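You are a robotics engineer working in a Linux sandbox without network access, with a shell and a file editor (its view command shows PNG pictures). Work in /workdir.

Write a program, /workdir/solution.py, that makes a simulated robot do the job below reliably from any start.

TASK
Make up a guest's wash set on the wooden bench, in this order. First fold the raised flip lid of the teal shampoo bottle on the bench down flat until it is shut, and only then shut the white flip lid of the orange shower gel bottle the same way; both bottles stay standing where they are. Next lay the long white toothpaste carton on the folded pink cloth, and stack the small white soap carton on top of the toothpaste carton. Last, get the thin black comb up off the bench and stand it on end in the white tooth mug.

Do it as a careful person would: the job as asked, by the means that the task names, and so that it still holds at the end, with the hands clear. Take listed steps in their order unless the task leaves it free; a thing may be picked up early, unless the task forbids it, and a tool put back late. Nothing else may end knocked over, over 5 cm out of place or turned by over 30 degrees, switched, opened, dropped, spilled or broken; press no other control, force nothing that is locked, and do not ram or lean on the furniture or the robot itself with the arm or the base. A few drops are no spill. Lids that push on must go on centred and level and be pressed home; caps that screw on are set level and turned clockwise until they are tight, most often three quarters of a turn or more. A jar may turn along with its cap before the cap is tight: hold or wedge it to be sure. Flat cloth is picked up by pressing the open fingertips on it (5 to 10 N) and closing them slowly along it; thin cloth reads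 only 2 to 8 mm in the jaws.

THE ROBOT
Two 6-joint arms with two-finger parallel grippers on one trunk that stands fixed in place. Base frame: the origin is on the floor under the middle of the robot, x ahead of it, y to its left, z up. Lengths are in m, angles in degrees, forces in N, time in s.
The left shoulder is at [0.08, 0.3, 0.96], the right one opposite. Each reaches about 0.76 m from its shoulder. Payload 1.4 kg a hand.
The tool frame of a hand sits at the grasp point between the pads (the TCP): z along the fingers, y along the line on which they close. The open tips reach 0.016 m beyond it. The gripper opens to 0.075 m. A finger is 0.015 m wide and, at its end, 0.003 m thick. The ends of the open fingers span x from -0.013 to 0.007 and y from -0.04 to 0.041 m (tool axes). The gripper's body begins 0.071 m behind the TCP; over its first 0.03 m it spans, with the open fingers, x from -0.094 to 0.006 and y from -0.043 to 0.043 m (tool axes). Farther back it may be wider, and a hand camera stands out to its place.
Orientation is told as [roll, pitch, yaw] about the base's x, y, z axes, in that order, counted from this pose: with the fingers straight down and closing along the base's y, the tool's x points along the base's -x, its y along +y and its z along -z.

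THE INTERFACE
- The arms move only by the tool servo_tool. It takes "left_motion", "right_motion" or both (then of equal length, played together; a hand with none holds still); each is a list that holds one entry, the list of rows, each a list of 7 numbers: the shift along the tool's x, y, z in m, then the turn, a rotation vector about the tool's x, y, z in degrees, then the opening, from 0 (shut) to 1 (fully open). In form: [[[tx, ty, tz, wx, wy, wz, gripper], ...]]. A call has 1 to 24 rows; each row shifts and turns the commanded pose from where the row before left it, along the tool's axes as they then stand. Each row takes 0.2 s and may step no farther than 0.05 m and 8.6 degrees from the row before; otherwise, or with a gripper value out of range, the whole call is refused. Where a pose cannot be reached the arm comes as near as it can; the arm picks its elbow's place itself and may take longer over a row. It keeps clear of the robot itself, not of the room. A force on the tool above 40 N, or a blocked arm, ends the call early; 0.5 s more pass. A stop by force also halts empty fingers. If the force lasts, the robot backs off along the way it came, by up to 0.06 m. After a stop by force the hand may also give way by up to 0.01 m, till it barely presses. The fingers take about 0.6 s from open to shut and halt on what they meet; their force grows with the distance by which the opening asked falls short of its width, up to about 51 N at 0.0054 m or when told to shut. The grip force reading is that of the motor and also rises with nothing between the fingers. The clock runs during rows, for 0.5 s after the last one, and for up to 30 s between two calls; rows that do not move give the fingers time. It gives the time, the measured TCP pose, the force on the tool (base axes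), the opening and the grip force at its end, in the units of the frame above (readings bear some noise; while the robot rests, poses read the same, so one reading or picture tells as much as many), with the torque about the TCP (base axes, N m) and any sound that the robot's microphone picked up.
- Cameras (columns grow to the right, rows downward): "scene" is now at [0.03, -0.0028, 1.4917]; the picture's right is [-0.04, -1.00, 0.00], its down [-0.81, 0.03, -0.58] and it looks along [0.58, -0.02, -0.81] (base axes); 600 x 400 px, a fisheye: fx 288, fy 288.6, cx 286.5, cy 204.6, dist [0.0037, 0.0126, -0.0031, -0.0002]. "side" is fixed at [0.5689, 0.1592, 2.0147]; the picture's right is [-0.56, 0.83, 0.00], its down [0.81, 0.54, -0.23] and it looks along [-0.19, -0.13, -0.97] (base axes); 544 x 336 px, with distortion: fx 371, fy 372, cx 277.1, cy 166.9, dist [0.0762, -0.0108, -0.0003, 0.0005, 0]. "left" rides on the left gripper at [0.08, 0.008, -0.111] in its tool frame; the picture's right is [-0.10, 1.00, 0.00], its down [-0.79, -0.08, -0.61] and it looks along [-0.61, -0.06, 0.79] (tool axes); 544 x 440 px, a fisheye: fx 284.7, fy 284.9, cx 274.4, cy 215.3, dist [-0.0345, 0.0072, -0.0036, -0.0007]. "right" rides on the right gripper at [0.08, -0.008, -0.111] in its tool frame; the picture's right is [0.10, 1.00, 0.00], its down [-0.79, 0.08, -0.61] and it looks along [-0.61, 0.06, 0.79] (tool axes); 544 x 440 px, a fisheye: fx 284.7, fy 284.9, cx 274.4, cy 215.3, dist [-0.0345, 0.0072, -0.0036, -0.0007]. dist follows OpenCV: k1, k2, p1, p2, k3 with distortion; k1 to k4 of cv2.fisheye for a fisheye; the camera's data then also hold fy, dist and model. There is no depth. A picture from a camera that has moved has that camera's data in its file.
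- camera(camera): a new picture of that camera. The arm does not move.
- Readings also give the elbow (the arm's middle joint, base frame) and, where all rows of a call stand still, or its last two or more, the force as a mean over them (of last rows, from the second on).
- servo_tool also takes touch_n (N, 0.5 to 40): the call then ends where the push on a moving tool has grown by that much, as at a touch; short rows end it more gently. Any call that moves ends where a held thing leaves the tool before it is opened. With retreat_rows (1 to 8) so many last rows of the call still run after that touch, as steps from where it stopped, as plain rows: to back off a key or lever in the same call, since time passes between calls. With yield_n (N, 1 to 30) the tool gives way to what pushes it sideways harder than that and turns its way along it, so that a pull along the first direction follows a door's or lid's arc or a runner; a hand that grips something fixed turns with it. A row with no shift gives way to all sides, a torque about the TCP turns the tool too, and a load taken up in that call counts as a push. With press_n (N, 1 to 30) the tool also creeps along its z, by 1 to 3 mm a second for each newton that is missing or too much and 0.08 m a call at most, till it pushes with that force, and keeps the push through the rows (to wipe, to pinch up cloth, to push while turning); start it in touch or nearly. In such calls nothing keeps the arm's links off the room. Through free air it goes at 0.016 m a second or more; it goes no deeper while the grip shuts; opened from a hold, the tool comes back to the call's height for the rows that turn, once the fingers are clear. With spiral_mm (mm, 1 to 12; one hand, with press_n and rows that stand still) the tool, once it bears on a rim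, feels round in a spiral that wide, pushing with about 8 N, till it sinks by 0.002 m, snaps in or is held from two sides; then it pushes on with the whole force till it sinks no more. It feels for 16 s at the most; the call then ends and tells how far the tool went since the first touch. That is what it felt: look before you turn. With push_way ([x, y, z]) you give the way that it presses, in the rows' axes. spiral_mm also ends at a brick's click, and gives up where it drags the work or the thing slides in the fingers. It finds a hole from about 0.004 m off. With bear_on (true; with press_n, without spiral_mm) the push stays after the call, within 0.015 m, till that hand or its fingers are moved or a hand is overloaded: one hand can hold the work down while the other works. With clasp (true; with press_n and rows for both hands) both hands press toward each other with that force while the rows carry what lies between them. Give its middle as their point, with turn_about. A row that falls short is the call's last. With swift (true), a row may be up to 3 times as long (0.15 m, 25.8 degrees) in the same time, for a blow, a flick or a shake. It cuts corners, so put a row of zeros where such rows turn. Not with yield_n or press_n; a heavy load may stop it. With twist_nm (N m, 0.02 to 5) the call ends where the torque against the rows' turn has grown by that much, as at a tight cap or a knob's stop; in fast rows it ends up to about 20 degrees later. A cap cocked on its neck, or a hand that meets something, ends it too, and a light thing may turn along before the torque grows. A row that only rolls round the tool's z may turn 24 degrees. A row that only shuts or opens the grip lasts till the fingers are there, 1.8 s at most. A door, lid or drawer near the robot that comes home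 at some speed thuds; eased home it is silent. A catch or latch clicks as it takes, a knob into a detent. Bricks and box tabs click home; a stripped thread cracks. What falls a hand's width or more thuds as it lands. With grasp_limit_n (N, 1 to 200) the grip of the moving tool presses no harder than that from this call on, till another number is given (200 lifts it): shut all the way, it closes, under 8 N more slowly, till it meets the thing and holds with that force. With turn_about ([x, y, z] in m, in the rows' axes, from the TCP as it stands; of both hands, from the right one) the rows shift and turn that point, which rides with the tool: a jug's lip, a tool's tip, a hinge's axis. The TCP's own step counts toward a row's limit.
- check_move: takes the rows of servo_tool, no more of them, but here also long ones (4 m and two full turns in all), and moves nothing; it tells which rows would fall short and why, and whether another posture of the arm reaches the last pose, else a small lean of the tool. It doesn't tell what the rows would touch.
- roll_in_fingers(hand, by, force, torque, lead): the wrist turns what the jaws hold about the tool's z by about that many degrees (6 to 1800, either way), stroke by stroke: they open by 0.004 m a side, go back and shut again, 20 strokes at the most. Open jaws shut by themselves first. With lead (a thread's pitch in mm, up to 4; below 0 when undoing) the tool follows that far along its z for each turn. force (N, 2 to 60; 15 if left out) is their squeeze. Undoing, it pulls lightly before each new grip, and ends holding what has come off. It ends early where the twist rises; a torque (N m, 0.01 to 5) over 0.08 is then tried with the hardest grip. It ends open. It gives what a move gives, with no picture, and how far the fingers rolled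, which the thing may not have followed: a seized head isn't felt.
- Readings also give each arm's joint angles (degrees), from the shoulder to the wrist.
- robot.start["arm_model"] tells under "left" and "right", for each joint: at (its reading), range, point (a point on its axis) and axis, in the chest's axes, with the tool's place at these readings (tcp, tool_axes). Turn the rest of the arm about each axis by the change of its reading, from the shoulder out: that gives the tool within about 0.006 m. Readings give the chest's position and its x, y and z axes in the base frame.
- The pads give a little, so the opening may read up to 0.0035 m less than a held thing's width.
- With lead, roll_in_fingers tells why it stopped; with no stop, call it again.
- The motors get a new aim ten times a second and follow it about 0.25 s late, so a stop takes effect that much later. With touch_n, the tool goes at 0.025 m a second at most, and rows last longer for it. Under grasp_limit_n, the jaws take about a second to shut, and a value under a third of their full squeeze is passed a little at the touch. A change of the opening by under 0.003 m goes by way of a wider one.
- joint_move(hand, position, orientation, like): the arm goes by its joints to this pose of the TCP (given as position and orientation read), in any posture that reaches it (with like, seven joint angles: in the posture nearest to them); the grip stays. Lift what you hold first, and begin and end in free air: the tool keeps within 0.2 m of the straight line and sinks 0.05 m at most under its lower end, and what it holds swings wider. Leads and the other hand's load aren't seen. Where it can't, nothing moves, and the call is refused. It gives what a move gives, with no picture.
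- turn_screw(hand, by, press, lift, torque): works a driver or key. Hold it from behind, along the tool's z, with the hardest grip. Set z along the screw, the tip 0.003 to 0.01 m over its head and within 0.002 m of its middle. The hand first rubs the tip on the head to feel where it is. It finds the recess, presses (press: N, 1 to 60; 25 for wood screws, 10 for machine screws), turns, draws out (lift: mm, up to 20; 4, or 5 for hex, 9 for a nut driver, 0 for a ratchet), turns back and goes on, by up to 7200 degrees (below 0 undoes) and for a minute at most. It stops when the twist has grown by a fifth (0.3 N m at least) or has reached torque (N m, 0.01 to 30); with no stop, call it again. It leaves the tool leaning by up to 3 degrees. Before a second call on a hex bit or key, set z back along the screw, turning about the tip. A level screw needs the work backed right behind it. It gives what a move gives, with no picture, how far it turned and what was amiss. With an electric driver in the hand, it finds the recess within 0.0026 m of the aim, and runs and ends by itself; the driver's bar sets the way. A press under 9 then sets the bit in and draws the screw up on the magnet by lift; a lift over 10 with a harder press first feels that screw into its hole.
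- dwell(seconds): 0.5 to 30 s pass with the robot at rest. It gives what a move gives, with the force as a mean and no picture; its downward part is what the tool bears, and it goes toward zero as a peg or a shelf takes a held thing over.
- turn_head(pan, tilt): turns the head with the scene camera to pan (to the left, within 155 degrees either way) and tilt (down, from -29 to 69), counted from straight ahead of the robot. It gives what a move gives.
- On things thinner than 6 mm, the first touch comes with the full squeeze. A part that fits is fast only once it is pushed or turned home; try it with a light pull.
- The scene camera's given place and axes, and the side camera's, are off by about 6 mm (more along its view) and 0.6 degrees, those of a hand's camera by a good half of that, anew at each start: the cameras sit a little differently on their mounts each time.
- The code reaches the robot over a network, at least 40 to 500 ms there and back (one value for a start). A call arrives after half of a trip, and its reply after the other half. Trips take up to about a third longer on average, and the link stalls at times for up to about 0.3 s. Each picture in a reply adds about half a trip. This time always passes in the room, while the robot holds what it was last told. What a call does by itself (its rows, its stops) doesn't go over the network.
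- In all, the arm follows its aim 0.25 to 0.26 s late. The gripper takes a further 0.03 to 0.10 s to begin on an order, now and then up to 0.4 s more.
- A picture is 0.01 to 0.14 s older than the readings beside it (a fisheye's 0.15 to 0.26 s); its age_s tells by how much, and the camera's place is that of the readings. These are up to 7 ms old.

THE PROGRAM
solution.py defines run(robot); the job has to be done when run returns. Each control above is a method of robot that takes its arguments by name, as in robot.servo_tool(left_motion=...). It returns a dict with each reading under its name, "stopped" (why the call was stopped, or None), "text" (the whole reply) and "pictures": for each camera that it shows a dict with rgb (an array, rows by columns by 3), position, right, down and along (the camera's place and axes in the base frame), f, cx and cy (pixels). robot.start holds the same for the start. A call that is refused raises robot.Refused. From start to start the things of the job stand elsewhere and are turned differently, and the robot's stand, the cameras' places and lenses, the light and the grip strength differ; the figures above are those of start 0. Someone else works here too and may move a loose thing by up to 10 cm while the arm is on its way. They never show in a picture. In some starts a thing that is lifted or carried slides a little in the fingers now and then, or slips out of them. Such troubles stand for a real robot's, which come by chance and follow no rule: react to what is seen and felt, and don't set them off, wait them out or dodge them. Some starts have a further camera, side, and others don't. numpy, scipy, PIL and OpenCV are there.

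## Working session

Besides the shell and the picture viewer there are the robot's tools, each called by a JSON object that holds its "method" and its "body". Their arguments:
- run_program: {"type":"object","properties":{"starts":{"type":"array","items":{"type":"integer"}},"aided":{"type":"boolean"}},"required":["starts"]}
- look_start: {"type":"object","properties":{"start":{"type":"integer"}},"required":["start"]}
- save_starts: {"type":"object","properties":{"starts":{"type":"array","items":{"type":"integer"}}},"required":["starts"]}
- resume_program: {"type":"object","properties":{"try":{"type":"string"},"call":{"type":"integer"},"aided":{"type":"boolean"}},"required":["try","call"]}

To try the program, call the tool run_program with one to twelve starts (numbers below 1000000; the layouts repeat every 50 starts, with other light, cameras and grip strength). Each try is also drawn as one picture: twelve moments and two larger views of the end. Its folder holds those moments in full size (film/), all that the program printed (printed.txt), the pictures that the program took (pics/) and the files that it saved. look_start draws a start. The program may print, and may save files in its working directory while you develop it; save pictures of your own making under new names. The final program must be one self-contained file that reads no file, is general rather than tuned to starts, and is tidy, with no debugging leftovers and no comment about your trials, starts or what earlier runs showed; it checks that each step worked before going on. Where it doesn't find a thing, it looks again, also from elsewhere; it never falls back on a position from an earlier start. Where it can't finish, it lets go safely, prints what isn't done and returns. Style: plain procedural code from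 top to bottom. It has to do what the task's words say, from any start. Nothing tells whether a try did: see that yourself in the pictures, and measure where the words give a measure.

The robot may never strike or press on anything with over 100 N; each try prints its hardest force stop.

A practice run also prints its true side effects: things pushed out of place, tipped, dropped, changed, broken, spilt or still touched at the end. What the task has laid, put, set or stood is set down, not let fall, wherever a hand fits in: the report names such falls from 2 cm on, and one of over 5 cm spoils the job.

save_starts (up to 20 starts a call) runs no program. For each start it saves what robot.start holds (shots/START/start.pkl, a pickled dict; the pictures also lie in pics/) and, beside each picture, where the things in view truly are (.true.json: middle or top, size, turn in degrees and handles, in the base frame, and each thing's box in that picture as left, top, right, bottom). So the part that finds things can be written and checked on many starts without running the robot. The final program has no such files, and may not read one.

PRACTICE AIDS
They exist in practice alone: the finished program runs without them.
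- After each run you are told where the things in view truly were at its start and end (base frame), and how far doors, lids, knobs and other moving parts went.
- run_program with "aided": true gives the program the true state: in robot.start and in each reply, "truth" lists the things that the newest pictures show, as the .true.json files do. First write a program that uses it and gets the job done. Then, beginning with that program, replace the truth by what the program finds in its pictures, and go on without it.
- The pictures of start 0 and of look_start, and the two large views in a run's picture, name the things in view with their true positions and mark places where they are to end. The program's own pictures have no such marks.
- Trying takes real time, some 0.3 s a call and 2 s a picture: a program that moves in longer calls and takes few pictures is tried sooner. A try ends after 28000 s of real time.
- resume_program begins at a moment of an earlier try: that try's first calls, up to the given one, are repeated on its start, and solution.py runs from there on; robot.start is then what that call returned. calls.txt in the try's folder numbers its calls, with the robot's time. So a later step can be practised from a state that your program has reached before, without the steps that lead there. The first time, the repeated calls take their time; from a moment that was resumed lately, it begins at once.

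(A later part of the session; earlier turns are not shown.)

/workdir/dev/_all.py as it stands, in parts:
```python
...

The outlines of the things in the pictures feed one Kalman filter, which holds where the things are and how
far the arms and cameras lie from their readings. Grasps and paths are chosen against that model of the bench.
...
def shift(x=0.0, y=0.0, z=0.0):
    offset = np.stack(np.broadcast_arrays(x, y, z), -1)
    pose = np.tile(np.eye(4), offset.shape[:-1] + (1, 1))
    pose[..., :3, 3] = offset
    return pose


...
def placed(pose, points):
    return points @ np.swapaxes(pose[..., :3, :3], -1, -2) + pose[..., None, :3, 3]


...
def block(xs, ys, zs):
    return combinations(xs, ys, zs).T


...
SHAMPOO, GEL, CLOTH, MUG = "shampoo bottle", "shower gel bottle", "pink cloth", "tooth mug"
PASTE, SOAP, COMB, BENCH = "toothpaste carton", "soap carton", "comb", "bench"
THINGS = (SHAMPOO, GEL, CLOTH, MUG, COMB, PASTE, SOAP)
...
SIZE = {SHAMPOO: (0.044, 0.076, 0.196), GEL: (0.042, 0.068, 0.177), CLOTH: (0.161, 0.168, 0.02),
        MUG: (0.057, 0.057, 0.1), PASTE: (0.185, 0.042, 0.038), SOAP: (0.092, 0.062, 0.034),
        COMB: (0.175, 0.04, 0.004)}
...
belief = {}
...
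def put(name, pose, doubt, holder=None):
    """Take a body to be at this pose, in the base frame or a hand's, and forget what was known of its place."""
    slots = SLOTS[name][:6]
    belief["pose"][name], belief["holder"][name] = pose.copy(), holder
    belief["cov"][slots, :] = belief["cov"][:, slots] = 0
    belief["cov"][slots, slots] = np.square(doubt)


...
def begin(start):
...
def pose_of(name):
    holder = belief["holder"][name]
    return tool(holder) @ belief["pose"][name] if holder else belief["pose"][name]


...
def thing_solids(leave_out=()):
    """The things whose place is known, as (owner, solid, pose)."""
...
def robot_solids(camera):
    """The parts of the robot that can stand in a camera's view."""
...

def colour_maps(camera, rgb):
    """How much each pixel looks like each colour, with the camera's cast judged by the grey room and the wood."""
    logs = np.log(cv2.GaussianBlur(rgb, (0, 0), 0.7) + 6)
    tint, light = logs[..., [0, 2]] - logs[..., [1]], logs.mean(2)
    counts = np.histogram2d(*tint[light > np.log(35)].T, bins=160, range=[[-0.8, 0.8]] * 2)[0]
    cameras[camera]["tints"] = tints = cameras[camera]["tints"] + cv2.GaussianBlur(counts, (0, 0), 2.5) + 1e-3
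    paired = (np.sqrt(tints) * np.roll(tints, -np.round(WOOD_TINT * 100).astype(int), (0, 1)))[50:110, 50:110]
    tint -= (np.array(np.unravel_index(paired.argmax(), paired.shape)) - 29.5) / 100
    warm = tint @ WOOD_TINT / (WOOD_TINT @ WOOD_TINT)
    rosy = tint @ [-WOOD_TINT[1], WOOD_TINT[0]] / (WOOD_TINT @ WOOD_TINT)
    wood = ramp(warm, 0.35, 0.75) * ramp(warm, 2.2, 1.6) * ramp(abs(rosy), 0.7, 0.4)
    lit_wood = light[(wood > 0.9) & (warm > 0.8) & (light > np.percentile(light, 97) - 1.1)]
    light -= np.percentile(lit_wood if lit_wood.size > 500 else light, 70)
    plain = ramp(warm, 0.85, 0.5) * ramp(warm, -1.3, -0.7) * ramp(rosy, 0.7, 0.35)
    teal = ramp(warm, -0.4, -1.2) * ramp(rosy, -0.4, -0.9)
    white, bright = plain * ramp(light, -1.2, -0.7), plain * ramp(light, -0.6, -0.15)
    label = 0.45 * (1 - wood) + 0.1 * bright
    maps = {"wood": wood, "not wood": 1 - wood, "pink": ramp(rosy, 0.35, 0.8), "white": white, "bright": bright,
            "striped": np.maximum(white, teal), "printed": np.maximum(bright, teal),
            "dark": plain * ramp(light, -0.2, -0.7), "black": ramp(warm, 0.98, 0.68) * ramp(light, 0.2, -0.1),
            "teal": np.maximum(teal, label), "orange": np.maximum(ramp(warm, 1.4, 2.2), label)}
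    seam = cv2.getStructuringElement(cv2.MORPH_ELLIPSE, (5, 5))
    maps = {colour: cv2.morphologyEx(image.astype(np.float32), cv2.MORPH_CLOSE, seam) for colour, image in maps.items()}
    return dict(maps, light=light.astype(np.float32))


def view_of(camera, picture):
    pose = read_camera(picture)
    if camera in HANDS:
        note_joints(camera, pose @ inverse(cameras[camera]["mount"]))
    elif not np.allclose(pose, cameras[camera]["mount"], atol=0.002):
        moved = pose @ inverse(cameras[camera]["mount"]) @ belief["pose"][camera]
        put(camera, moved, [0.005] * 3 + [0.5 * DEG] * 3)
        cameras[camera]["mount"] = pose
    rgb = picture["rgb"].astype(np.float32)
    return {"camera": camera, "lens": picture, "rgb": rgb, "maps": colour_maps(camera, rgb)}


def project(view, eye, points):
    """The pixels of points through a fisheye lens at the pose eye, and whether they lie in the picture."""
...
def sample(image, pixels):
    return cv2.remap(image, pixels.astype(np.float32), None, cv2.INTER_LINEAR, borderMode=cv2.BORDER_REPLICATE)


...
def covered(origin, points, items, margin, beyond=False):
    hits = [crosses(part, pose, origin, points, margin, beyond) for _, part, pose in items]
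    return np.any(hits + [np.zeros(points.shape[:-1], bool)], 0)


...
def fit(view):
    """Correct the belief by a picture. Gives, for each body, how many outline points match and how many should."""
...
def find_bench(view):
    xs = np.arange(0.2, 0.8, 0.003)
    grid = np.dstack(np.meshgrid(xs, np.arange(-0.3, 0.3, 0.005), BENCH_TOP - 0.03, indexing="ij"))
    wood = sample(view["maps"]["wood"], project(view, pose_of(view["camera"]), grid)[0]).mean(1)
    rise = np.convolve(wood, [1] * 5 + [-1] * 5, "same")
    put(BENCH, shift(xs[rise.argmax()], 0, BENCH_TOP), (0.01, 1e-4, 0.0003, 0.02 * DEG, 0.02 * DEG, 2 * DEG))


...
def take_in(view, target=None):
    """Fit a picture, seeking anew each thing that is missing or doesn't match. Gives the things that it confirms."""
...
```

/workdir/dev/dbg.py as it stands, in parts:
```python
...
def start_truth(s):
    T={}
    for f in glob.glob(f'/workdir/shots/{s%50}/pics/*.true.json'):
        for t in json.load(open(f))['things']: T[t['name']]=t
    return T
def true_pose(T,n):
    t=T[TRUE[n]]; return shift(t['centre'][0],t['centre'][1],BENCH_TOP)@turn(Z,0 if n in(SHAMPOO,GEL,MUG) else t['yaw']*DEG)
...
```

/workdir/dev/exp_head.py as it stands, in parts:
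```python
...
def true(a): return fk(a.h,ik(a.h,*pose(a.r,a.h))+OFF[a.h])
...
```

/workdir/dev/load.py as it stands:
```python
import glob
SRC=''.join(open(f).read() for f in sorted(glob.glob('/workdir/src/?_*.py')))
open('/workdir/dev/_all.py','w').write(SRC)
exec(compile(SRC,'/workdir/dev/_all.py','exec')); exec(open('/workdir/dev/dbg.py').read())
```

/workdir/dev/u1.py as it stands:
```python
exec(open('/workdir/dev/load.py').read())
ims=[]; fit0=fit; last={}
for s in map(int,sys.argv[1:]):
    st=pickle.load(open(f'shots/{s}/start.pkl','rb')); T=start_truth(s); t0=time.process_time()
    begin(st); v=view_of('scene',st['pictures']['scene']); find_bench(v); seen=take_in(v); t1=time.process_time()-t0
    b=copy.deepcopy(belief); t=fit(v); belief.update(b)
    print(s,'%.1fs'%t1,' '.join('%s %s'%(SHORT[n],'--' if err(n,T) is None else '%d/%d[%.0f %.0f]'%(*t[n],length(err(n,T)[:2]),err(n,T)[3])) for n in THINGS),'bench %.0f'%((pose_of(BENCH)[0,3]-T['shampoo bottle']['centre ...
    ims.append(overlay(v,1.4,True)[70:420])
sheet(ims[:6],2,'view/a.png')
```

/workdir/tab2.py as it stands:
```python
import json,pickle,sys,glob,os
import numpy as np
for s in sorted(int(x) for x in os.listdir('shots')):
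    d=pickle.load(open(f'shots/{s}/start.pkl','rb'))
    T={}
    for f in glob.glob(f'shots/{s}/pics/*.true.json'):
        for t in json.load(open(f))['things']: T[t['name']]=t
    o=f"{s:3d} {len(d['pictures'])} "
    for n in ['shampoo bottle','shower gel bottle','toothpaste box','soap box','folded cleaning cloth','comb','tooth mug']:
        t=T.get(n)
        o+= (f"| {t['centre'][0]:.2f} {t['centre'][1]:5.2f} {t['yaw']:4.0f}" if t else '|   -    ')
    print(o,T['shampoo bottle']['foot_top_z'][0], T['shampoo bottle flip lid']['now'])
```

```bash
cd /workdir && export OPENBLAS_NUM_THREADS=1; python dev/u1.py 36 6 4 31; cat dev/dbg.py; cat dev/u7.py; cat dev/u6.py
```

```text
36 2.4s teal 60/63[9 -1] oran 53/64[6 1] clot 36/38[3 3] mug 24/24[289 0] comb 33/35[8 0] past 14/14[399 14] soap 35/36[6 0] bench 1
6 2.5s teal 53/63[15 1] oran 58/69[14 -0] clot 38/38[12 1] mug 21/21[21 0] comb 31/31[14 -0] past 14/16[392 67] soap 34/34[11 1] bench 11
4 2.6s teal 51/57[7 -1] oran 57/64[5 1] clot 36/38[8 1] mug -- comb -- past 30/32[8 -1] soap 36/36[5 0] bench 5
31 2.2s teal 57/61[14 2] oran 57/63[12 1] clot 31/31[18 -4] mug -- comb 37/37[15 -0] past -- soap 35/35[13 1] bench 12
# offline helpers; exec'd on top of the program's namespace
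import pickle, sys, time, glob, json
np.set_printoptions(suppress=True,precision=2,linewidth=200)
TRUE={SHAMPOO:'shampoo bottle',GEL:'shower gel bottle',CLOTH:'folded cleaning cloth',MUG:'tooth mug',PASTE:'toothpaste box',SOAP:'soap box',COMB:'comb'}
SHORT={SHAMPOO:'teal',GEL:'oran',CLOTH:'clot',MUG:'mug',PASTE:'past',SOAP:'soap',COMB:'comb',BENCH:'bnch','left fingers':'fing','right fingers':'fing'}
def start_truth(s):
    T={}
    for f in glob.glob(f'/workdir/shots/{s%50}/pics/*.true.json'):
        for t in json.load(open(f))['things']: T[t['name']]=t
    return T
def true_pose(T,n):
    t=T[TRUE[n]]; return shift(t['centre'][0],t['centre'][1],BENCH_TOP)@turn(Z,0 if n in(SHAMPOO,GEL,MUG) else t['yaw']*DEG)
def err(n,T):
    if n not in belief['pose'] or TRUE[n] not in T: return None
    p=pose_of(n); t=T[TRUE[n]]; c=placed(p,np.array([[0,0,SIZE[n][2]/2]]))[0]; per=90 if n==CLOTH else 180
    return np.r_[(c-t['centre'])*1000,0 if n==MUG else (heading(p)/DEG-t.get('yaw',0)+(90 if n in LIDS else 0)+per/2)%per-per/2]
def sheet(ims,cols,name):
    h=max(i.shape[0] for i in ims); w=max(i.shape[1] for i in ims); rows=-(-len(ims)//cols)
    W=np.zeros((rows*h,cols*w,3),np.uint8)
    for i,m in enumerate(ims):
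        if m.ndim==2: m=np.dstack([m]*3)
        W[i//cols*h:i//cols*h+m.shape[0],i%cols*w:i%cols*w+m.shape[1]]=m
    cv2.imwrite(name,W[...,::-1])
def overlay(view,S=1,mask=False):
    im=cv2.resize((np.clip(view['rgb']/255,0,1)**.75*255).astype(np.uint8),None,fx=S,fy=S,interpolation=cv2.INTER_CUBIC); eye=pose_of(view['camera'])
    o,c,p,n,_=outlines(view)
    for a in project(view,eye,p)[0]: cv2.circle(im,tuple(np.round((a+.5)*S-.5).astype(int)),1,(0,255,0),-1)
    if mask:
        for ow,part,pose in robot_solids(view['camera']):
            P=placed(pose,(part['skin'][:,None]+part['radius']*unit(block(*[(-1,0,1)]*3))).reshape(-1,3)); uv,ok=project(view,eye,P)
            if ok.sum()>3: cv2.polylines(im,[cv2.convexHull((uv[ok]*S).astype(np.int32))],True,(255,0,0),1)
    return im
def tstr(t): return ' '.join('%s %d/%d'%(SHORT[n],*t[n]) for n in t if t[n][1])
def restore(run,s,n):
    camera,b,a,c,h,pic,T=pickle.load(open('/workdir/runs/%03d_start%d/st_%03d.pkl'%(run,s,n),'rb'))
    belief.update(b); arms.update(a); cameras.update(c); terrain.update(height=h); return camera,pic,T
def marks(view,S=1,only=None):
    im=cv2.resize((np.clip(view['rgb']/255,0,1)**.7*255).astype(np.uint8),None,fx=S,fy=S,interpolation=cv2.INTER_CUBIC); px,m,pl,fo,ow=view['dbg']
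    for a,x,y,f,o in zip(px,m,pl,fo,ow):
        if only is None or o==only: cv2.circle(im,tuple(np.round((a+.5)*S-.5).astype(int)),1 if S<2 else 2,(0,255,0) if x else (255,255,0) if not y else (255,0,255) if f else (255,0,0),-1)
    return im
def crop(view,name,size=300):
    px,m,pl,fo,ow=view['dbg']; p=px[ow==name]; c=(p.min(0)+p.max(0))/2; h=max(30,(p.max(0)-p.min(0)).max()/2+12); S=size/2/h
    im=marks(view,S,name); im=cv2.copyMakeBorder(im,size,size,size,size,0); x,y=(c*S+size/2).astype(int); return im[y:y+size,x:x+size].copy()
def cases(spec):
    for run,s,hi in spec:
        for f in sorted(glob.glob('/workdir/runs/%03d_start%d/st_*.pkl'%(run,s))):
            if int(f[-7:-4])<=hi: yield run,s,int(f[-7:-4])
GOOD=[(10,0,130),(11,1,180),(11,2,42),(11,3,42),(11,4,125),(11,5,39),(11,9,27),(11,12,41),(11,24,39)]
exec(open('/workdir/dev/u6.py').read().split("if __name__")[0])
fp=free_path
def free_path(h,goal,gap,load,room,seed=0):
    if seed: print('slow seed',seed); return fp(h,goal,gap,load,room,seed)
    t0=time.process_time()
    try: r=fp(h,goal,gap,load,room); dt=time.process_time()-t0; dt>2 and print('slow %.1f'%dt,len(r))
    except RuntimeError:
        print('FAIL',h,load and load[0],(true_joints(h)/DEG).round(),(goal/DEG).round(),links(h,true_joints(h))[-1][:3,3],links(h,goal)[-1][:3,3],clearance(h,np.array([true_joints(h),goal]),gap,load)*1000); raise
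    if load and load[0]==COMB:
        P=np.array([true_joints(h)]+list(r)); st=np.concatenate([joint_line(h,a,b,.015,5*DEG) for a,b in zip(P,P[1:])]); c=(links(h,st)[-1]@load[1])[:,:3,3]
        print('ok',(true_joints(h)/DEG).round(),(goal/DEG).round(),'zmax %.2f'%c[:,2].max(),'min over bench %.3f'%(c[:,0].min()-pose_of(BENCH)[0,3]))
    return r
for s in map(int,sys.argv[1:]): job(s)
exec(open('/workdir/dev/load.py').read())
print({n:len(g[0]) for n,g in GRIPS.items()},[len(p['skin']) for _,p in LINK_SHAPES+FINGERS])
def desc(n,g):
    o=GRIPS[n][0][g]; sq=GRIPS[n][1][g]; r=Rotation.from_matrix((o@DOWN)[:3,:3]).as_euler('ZXY',degrees=True)
    return 'x%.0f yaw%.0f roll%.0f lean%.0f'%(o[0,3]*1000,r[0],r[1],-r[2])
def setup(s):
    st=pickle.load(open(f'shots/{s}/start.pkl','rb')); T=start_truth(s); begin(st)
    put(BENCH,shift(T['shampoo bottle']['centre'][0]-.129,0,.85),JUST_FOUND)
    for n in THINGS: put(n,true_pose(T,n),JUST_FOUND)
    for h in HANDS: arms[h]['joints']=PARKED[h].copy()
def job(s):
    setup(s); out=[]; t0=time.process_time()
    for n in(SHAMPOO,GEL):
        h,R=plan_lid(n); out.append(h[0]+'%.0f,%.0f'%tuple(Rotation.from_matrix((R@DOWN)[:3,:3]).as_euler('ZXY',degrees=True)[[0,2]]*[1,-1])); belief['lid'][n]=0
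    for n in(PASTE,SOAP,COMB):
        for k in range(3):
            c0,h,g,stop=plan_transfer(n)
            if n==COMB and c0>7 and k==0:
                r=plan_rake()
                if r: out.append('RAKE c%.1f'%c0); put(n,pose_of(n)@r[2],JUST_FOUND); c0,h,g,stop=plan_transfer(n)
            if np.isinf(c0): out.append('FAIL '+n); break
            ih=inverse(GRIPS[n][1][g]); rt=pick_routes(h,n,pose_of(n)@GRIPS[n][0][g]); c1=plan_pick(h,n,pose_of(n),np.where(np.arange(len(GRIPS[n][0]))==g,0,np.inf))[0]
            pl=goals(h,n) if stop is None else (stop[None],np.zeros(1),(BENCH,)); c,i=plan_place(h,n,ih,pl)
            try:
                p0=free_path(h,joints_for(h,rt[0]),OPEN_GAP[n],None,.02); arms[h]['joints']=joints_for(h,rt[3]); pr=place_routes(n,pl[0][i],ih)
                p1=free_path(h,joints_for(h,pr[0]),.04,(n,ih),.02); put(n,pl[0][i],JUST_FOUND); arms[h]['joints']=joints_for(h,pr[3]); p2=free_path(h,PARKED[h],.075,None,.02); pp='%d%d%d'%(len(p0),len(p1),len(p2))
            except RuntimeError as e: pp='NOPATH'; put(n,pl[0][i],JUST_FOUND)
            arms[h]['joints']=PARKED[h].copy()
            out.append('%s %s %s c%.1f+%.1f n%d %s%s'%(SHORT[n],h[0],desc(n,g),c1,c,i%4 if n!=COMB else 0,pp,'' if stop is None else ' STOP(%.2f %.2f %.0f)'%(*stop[:2,3],heading(stop)/DEG)))
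            if stop is None: break
    print(s,'%.0fs'%(time.process_time()-t0),' | '.join(out),flush=True)
if __name__=='__main__':
    for s in map(int,sys.argv[1:]): job(s)
```

View /workdir/view/a.png

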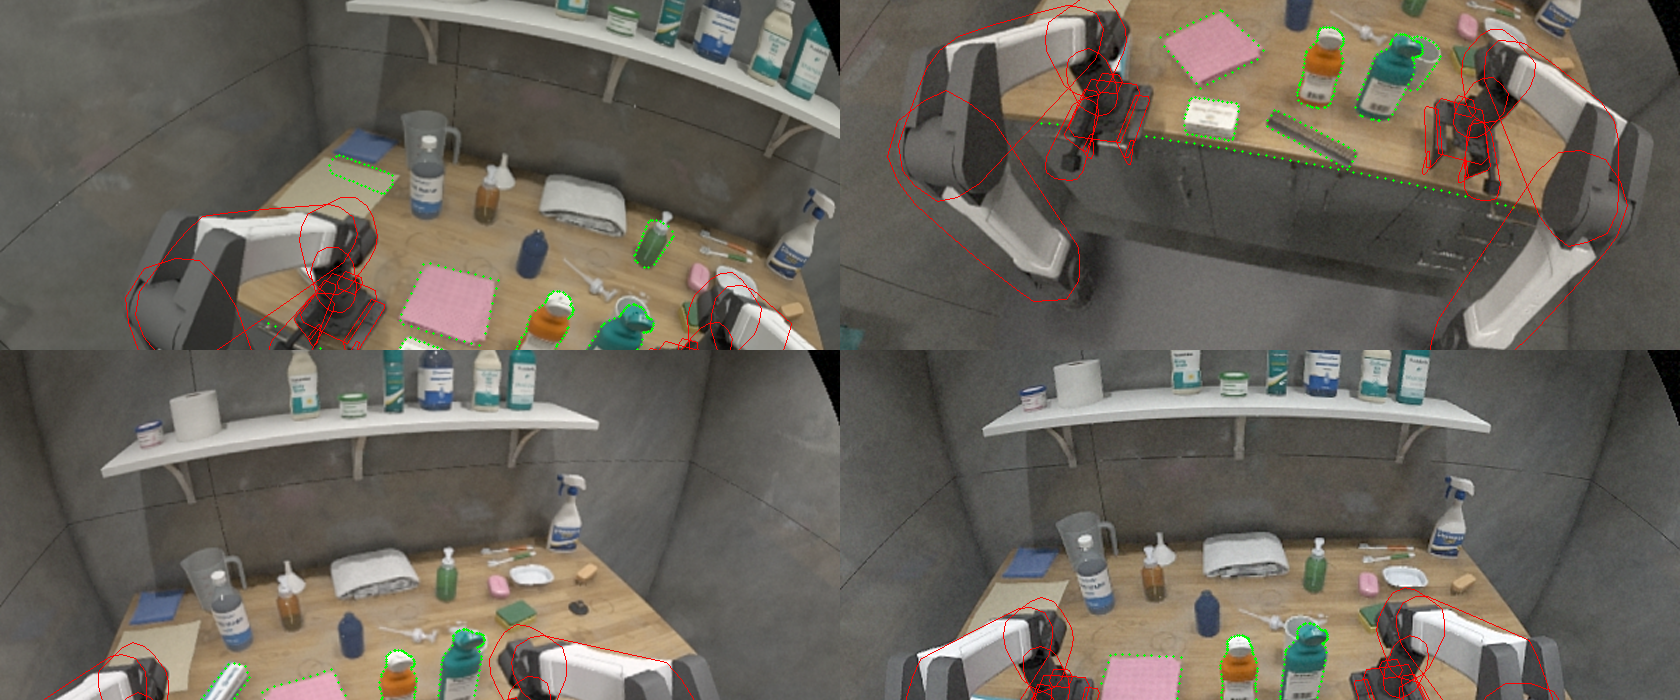

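```bash
cd /workdir && export OPENBLAS_NUM_THREADS=1; python tab2.py | cut -c1-200 | head -45; cat dev/v3.py; python - <<'E'
import json,glob
T={}
for f in glob.glob('/workdir/shots/36/pics/*.true.json'):
    for t in json.load(open(f))['things']: T[t['name']]=t
for n,t in T.items(): print(n,t.get('centre'),t.get('size'))
E
```

```text
  0 4 | 0.51 -0.10   90| 0.51  0.02   90| 0.46  0.47   40| 0.41  0.20   90| 0.57  0.25   33| 0.41 -0.10  -87| 0.51 -0.25   41 0.85 110.0
  1 4 | 0.61 -0.25   90| 0.61 -0.13   90| 0.56  0.29    6| 0.52  0.05   90| 0.73  0.10   89| 0.55 -0.17  -92| 0.56 -0.39  -22 0.85 110.0
  2 4 | 0.61 -0.15   90| 0.61 -0.03   90| 0.61  0.36  179| 0.52  0.15   90| 0.65  0.17   90| 0.53 -0.06  -98| 0.70 -0.28  -94 0.85 110.0
  3 4 | 0.61 -0.15   90| 0.61 -0.03   90| 0.58  0.40   53| 0.52  0.15   90| 0.67  0.19  -94| 0.51 -0.06  -93| 0.57 -0.38  142 0.85 110.0
  4 4 | 0.51 -0.25   90| 0.51 -0.13   90| 0.61  0.24  152| 0.41  0.05   90| 0.56  0.05 -169| 0.41 -0.24   86| 0.59 -0.30    5 0.85 110.0
  5 4 | 0.51 -0.10   90| 0.51  0.02   90| 0.52  0.43 -153| 0.41  0.24   82| 0.57  0.24  -85| 0.45 -0.05  -87| 0.43 -0.21 -151 0.85 110.0
  6 4 | 0.51 -0.15   90| 0.51 -0.03   90| 0.51  0.37   15| 0.41  0.15   90| 0.60  0.19   45| 0.42 -0.03   70| 0.62 -0.23   56 0.85 110.0
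  7 4 | 0.46 -0.15   90| 0.46 -0.03   90| 0.53  0.47  -81| 0.38  0.11   85| 0.54  0.18   88| 0.38 -0.11  -85| 0.56 -0.28  101 0.85 110.0
  8 4 | 0.51 -0.15   90| 0.51 -0.03   90| 0.59  0.35   20| 0.41  0.15   90| 0.62  0.18   93| 0.40 -0.04   96| 0.55 -0.27  -10 0.85 110.0
  9 4 | 0.61 -0.15   90| 0.61 -0.03   90| 0.73  0.34 -161| 0.52  0.15   90| 0.65  0.17   90| 0.53 -0.04  -98| 0.57 -0.38  142 0.85 110.0
 10 4 | 0.51 -0.20   90| 0.51 -0.08   90| 0.50  0.38  123| 0.40  0.08   89| 0.62  0.15  122| 0.41 -0.17   82| 0.62 -0.39   82 0.85 110.0
 11 4 | 0.61 -0.15   90| 0.61 -0.03   90| 0.58  0.40  170| 0.52  0.15   90| 0.72  0.18  -74| 0.52 -0.04  105| 0.56 -0.30 -170 0.85 110.0
 12 4 | 0.61 -0.15   90| 0.61 -0.03   90| 0.67  0.40  113| 0.52  0.15   90| 0.70  0.18    8| 0.54 -0.09   91| 0.54 -0.38  -10 0.85 110.0
 13 4 | 0.51 -0.15   90| 0.51 -0.03   90| 0.46  0.41 -101| 0.41  0.15   90| 0.57  0.18   84| 0.42 -0.07   90| 0.56 -0.31  138 0.85 110.0
 14 4 | 0.51 -0.10   90| 0.51  0.02   90| 0.50  0.46   -3| 0.41  0.20   90| 0.60  0.31  101| 0.42 -0.05  -93| 0.52 -0.33   80 0.85 110.0
 15 4 | 0.61 -0.15   90| 0.61 -0.03   90| 0.66  0.41 -122| 0.52  0.15   90| 0.71  0.19  -60| 0.53 -0.09  -81| 0.53 -0.34    5 0.85 110.0
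 16 4 | 0.46 -0.15   90| 0.46 -0.03   90| 0.48  0.43   27| 0.38  0.13   72| 0.57  0.17  -88| 0.37 -0.06  -70| 0.56 -0.35  133 0.85 110.0
 17 4 | 0.51 -0.10   90| 0.51  0.02   90| 0.47  0.46    8| 0.41  0.20   90| 0.59  0.23 -114| 0.42 -0.01   72| 0.48 -0.22  128 0.85 110.0
 18 4 | 0.51 -0.15   90| 0.51 -0.03   90| 0.51  0.44   86| 0.43  0.10   36| 0.60  0.18   88| 0.42 -0.07   90| 0.59 -0.30  140 0.85 110.0
 19 4 | 0.51 -0.15   90| 0.51 -0.03   90| 0.48  0.38  -36| 0.41  0.15   90| 0.55  0.17   90| 0.42 -0.06   80| 0.60 -0.31 -167 0.85 110.0
 20 4 | 0.61 -0.15   90| 0.61 -0.03   90| 0.69  0.34 -178| 0.52  0.15   90| 0.65  0.17   90| 0.50 -0.09   93| 0.51 -0.26 -165 0.85 110.0
 21 4 | 0.46 -0.20   90| 0.46 -0.08   90| 0.49  0.41  117| 0.36  0.16  103| 0.54  0.13  -70| 0.36 -0.06  -92| 0.44 -0.29 -163 0.85 110.0
 22 4 | 0.51 -0.15   90| 0.51 -0.03   90| 0.59  0.41  -81| 0.47  0.26  152| 0.64  0.19   -6| 0.42 -0.07   90| 0.42 -0.33   35 0.85 110.0
 23 4 | 0.51 -0.15   90| 0.51 -0.03   90| 0.49  0.38 -140| 0.41  0.15   90| 0.60  0.20   89| 0.40 -0.13   90| 0.61 -0.22  165 0.85 110.0
 24 4 | 0.61 -0.15   90| 0.61 -0.03   90| 0.66  0.36   85| 0.52  0.12   99| 0.68  0.14    3| 0.51 -0.12   92| 0.71 -0.33 -127 0.85 110.0
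 25 4 | 0.51 -0.15   90| 0.51 -0.03   90| 0.49  0.37  -51| 0.41  0.15   90| 0.55  0.17   90| 0.45 -0.07  -90| 0.56 -0.30  107 0.85 110.0
 26 4 | 0.61 -0.15   90| 0.61 -0.03   90| 0.63  0.40   38| 0.52  0.15   90| 0.74  0.18   -3| 0.51 -0.19  101| 0.62 -0.31 -103 0.85 110.0
 27 4 | 0.51 -0.15   90| 0.51 -0.03   90| 0.48  0.39  142| 0.42  0.20   86| 0.63  0.18  -78| 0.42 -0.15  -84| 0.64 -0.22 -134 0.85 110.0
 28 4 | 0.61 -0.15   90| 0.61 -0.03   90| 0.66  0.42 -111| 0.52  0.15   90| 0.67  0.17 -163| 0.53 -0.10   91| 0.57 -0.33    8 0.85 110.0
 29 4 | 0.51 -0.10   90| 0.51  0.02   90| 0.56  0.45   62| 0.41  0.20   90| 0.55  0.22   90| 0.42 -0.00   80| 0.61 -0.20 -120 0.85 110.0
 30 4 | 0.51 -0.15   90| 0.51 -0.03   90| 0.56  0.41 -106| 0.41  0.15   90| 0.56  0.14 -162| 0.40 -0.06  -96| 0.61 -0.28  -47 0.85 110.0
 31 4 | 0.51 -0.15   90| 0.51 -0.03   90| 0.46  0.45   88| 0.41  0.15   90| 0.55  0.17   90| 0.43 -0.07   98| 0.62 -0.16  118 0.85 110.0
 32 4 | 0.51 -0.15   90| 0.51 -0.03   90| 0.58  0.34  -12| 0.41  0.15   90| 0.56  0.16   -7| 0.42 -0.07   90| 0.63 -0.23 -175 0.85 110.0
 33 4 | 0.61 -0.15   90| 0.61 -0.03   90| 0.60  0.35   26| 0.52  0.15   90| 0.69  0.18  114| 0.54 -0.05  -99| 0.51 -0.32   87 0.85 110.0
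 34 4 | 0.51 -0.10   90| 0.51  0.02   90| 0.46  0.43 -138| 0.40  0.24  -89| 0.55  0.22   90| 0.42 -0.06  -87| 0.56 -0.33  -15 0.85 110.0
 35 4 | 0.61 -0.15   90| 0.61 -0.03   90| 0.59  0.44   22| 0.54  0.15  -49| 0.73  0.21 -113| 0.52 -0.07   90| 0.60 -0.34  -86 0.85 110.0
 36 4 | 0.46 -0.15   90| 0.46 -0.03   90| 0.44  0.38   69| 0.36  0.15   90| 0.52  0.15    3| 0.39 -0.19  100| 0.55 -0.18   24 0.85 110.0
 37 4 | 0.51 -0.15   90| 0.51 -0.03   90| 0.56  0.37  160| 0.41  0.18  -76| 0.57  0.13    2| 0.41 -0.05   88| 0.49 -0.34  -35 0.85 110.0
 38 4 | 0.61 -0.25   90| 0.61 -0.13   90| 0.60  0.34  108| 0.52  0.05   90| 0.67  0.08  -27| 0.52 -0.17   90| 0.56 -0.39  137 0.85 110.0
 39 4 | 0.46 -0.20   90| 0.46 -0.08   90| 0.49  0.39 -161| 0.36  0.10   90| 0.58  0.16  -13| 0.36 -0.17 -103| 0.56 -0.26 -169 0.85 110.0
exec(open('/workdir/dev/load.py').read())
ims=[]; A=sys.argv; name={v:k for k,v in SHORT.items()}[A[1]]
for spec in A[2:]:
    run,s,n=map(int,spec.split('/'))
    cam,pic,T=restore(run,s,n); v=view_of(cam,pic); take_in(v,name); print(spec,tstr(fit(v)),T.get(TRUE[name]))
    ims+=[marks(v,1,name)[:,:544],(v['maps'][SHAPES[name][0]['colour']]*255).astype(np.uint8)[:,:544]]
sheet(ims[::2]+ims[1::2],len(ims)//2,'view/a.png')
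shampoo bottle flip lid [0.428, -0.15, 1.064] None
shower gel bottle flip lid [0.43, -0.03, 1.044] None
toothpaste box [0.437, 0.384, 0.869] [0.185, 0.042, 0.038]
folded cleaning cloth [0.516, 0.154, 0.86] [0.161, 0.168, 0.02]
soap box [0.365, 0.15, 0.867] [0.092, 0.062, 0.034]
comb [0.391, -0.188, 0.852] [0.175, 0.04, 0.004]
tooth mug [0.553, -0.183, 0.9] [0.07, 0.068, 0.1]
shampoo bottle [0.46, -0.15, 0.947] [0.076, 0.044, 0.195]
shower gel bottle [0.46, -0.03, 0.938] [0.068, 0.042, 0.175]
sponge [0.67, -0.39, 0.866] None
soap pump head [0.66, -0.16, 0.864] None
soap pump [0.692, -0.091, 0.866] [0.032, 0.032, 0.116]
top drawer chest drawer [0.631, -0.56, 0.728] None
cleaning cupboard drawer [0.631, 0.44, 0.729] None
basin plug [0.66, -0.59, 0.863] [0.06, 0.06, 0.026]
bar of soap [0.8, -0.4, 0.865] [0.087, 0.057, 0.03]
```

```bash
cd /workdir && export OPENBLAS_NUM_THREADS=1; cat > dev/v5.py <<'E'
exec(open('/workdir/dev/load.py').read())
src=SRC[SRC.index('def colour_maps'):SRC.index('def view_of')].replace('return dict(maps, light=','return dict(maps, warm=warm.astype(np.float32), rosy=rosy.astype(np.float32), light=')
exec(src)
R={}
def stats(v,name,pose,size,hs,key,items):
    eye=pose_of(v['camera'])
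    P=placed(pose,block(np.linspace(-.3,.3,7)*size[0],np.linspace(-.3,.3,7)*size[1],hs))
    px,ok=project(v,eye,P); ok&=~covered(eye[:3,3],P,items,.006)
    if ok.sum()>20: R.setdefault(key,[]).append([np.percentile(sample(v['maps'][k],px[ok][None])[0],[15,50,85]) for k in('warm','rosy','light')])
for s in range(40):
    st=pickle.load(open(f'shots/{s}/start.pkl','rb')); T=start_truth(s)
    begin(st); v=view_of('scene',st['pictures']['scene']); find_bench(v)
    for n in THINGS: put(n,true_pose(T,n),(.002,.002,.001,.01,.01,.02))
    belief['missing']=set(); fit(v)
    for n in (MUG,PASTE,SOAP,COMB): stats(v,n,pose_of(n),SIZE[n],np.linspace(.2,.9,4)*SIZE[n][2],n,thing_solids((n,CLOTH))+robot_solids('scene'))
    b=np.array(T['shampoo bottle']['centre'][:2])
    if s==36: print([ (k,np.array(t['centre'][:2])-b) for k,t in T.items()])
    stats(v,'g',shift(b[0]+.34,b[1]-.06,.85),(.04,.04),[.03,.05,.07],'green',thing_solids()+robot_solids('scene'))
    stats(v,'g',shift(b[0]+.2,b[1]+.72,.85),(.1,.1),[.0],'sheet',thing_solids()+robot_solids('scene'))
for k,a in R.items():
    a=np.array(a); print(k,len(a))
    for i,n in enumerate(('warm','rosy','light')): print('  ',n,'p15',np.percentile(a[:,i,0],[0,50,100]),'p50',np.percentile(a[:,i,1],[0,50,100]),'p85',np.percentile(a[:,i,2],[0,50,100]))
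st=pickle.load(open(f'shots/36/start.pkl','rb')); begin(st); v=view_of('scene',st['pictures']['scene']); find_bench(v); take_in(v); print(pose_of(MUG)[:3,3],pose_of(PASTE)[:3,3])
R={}
for n in (MUG,PASTE): stats(v,n,pose_of(n),SIZE[n],np.linspace(.2,.9,4)*SIZE[n][2],n,[])
print(R)
E
python dev/v5.py
```

```text
[('shampoo bottle flip lid', array([-0.03,  0.  ])), ('shower gel bottle flip lid', array([-0.03,  0.12])), ('toothpaste box', array([-0.02,  0.53])), ('folded cleaning cloth', array([0.06, 0.3 ])), ('soap box', array([-0.1,  0.3])), ('comb', array([-0.07, -0.04])), ('tooth mug', array([ 0.09, -0.03])), ('shampoo bottle', array([0., 0.])), ('shower gel bottle', array([0.  , 0.12])), ('sponge', array([ 0.21, -0.24])), ('soap pump head', array([ 0.2 , -0.01])), ('soap pump', array([0.23, 0.06])), ('top drawer chest drawer', array([ 0.17, -0.41])), ('cleaning cupboard drawer', array([0.17, 0.59])), ('basin plug', array([ 0.2 , -0.44])), ('bar of soap', array([ 0.34, -0.25]))]
tooth mug 27
   warm p15 [-0.11 -0.07  0.27] p50 [-0.08  0.08  0.31] p85 [-0.01  0.2   0.36]
   rosy p15 [-0.1  -0.07 -0.  ] p50 [-0.09 -0.03  0.02] p85 [-0.07 -0.01  0.03]
   light p15 [-0.43 -0.1   0.07] p50 [-0.2  -0.02  0.1 ] p85 [-0.13  0.08  0.18]
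toothpaste carton 16
   warm p15 [-0.97 -0.34 -0.03] p50 [-0.44 -0.23  0.01] p85 [-0.22 -0.02  0.13]
   rosy p15 [-0.73 -0.08  0.06] p50 [-0.25  0.02  0.08] p85 [0.01 0.04 0.11]
   light p15 [-0.27 -0.    0.41] p50 [-0.07  0.34  0.57] p85 [0.13 0.57 0.65]
soap carton 40
   warm p15 [-0.21 -0.04  0.12] p50 [-0.1   0.01  0.14] p85 [-0.02  0.07  0.22]
   rosy p15 [-0.01  0.05  0.12] p50 [0.   0.07 0.15] p85 [0.04 0.09 0.19]
   light p15 [0.14 0.52 0.62] p50 [0.26 0.66 0.72] p85 [0.46 0.73 0.79]
comb 40
   warm p15 [-0.01  0.07  0.15] p50 [0.06 0.33 0.41] p85 [0.31 0.53 0.64]
   rosy p15 [0.03 0.07 0.11] p50 [0.07 0.1  0.14] p85 [0.1  0.14 0.18]
   light p15 [-0.85 -0.58 -0.48] p50 [-0.61 -0.33 -0.22] p85 [-0.36 -0.17 -0.1 ]
green 40
   warm p15 [0.52 0.65 0.75] p50 [0.8  0.89 0.95] p85 [1.01 1.06 1.11]
   rosy p15 [-1.19 -0.75 -0.33] p50 [-0.18 -0.04  0.  ] p85 [0.   0.02 0.07]
   light p15 [-0.7  -0.58 -0.34] p50 [-0.33 -0.24 -0.2 ] p85 [-0.18 -0.13 -0.08]
sheet 1
   warm p15 [0.48 0.48 0.48] p50 [0.5 0.5 0.5] p85 [0.51 0.51 0.51]
   rosy p15 [-0.11 -0.11 -0.11] p50 [-0.09 -0.09 -0.09] p85 [-0.06 -0.06 -0.06]
   light p15 [0.2 0.2 0.2] p50 [0.21 0.21 0.21] p85 [0.23 0.23 0.23]
[ 0.83 -0.26  0.85] [0.81 0.53 0.85]
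{'tooth mug': [[array([0.13, 0.34, 0.49]), array([-1.59, -1.4 , -0.8 ]), array([-0.74, -0.56, -0.34])]], 'toothpaste carton': [[array([0.47, 0.49, 0.51]), array([-0.11, -0.1 , -0.08]), array([0.08, 0.13, 0.16])]]}
```

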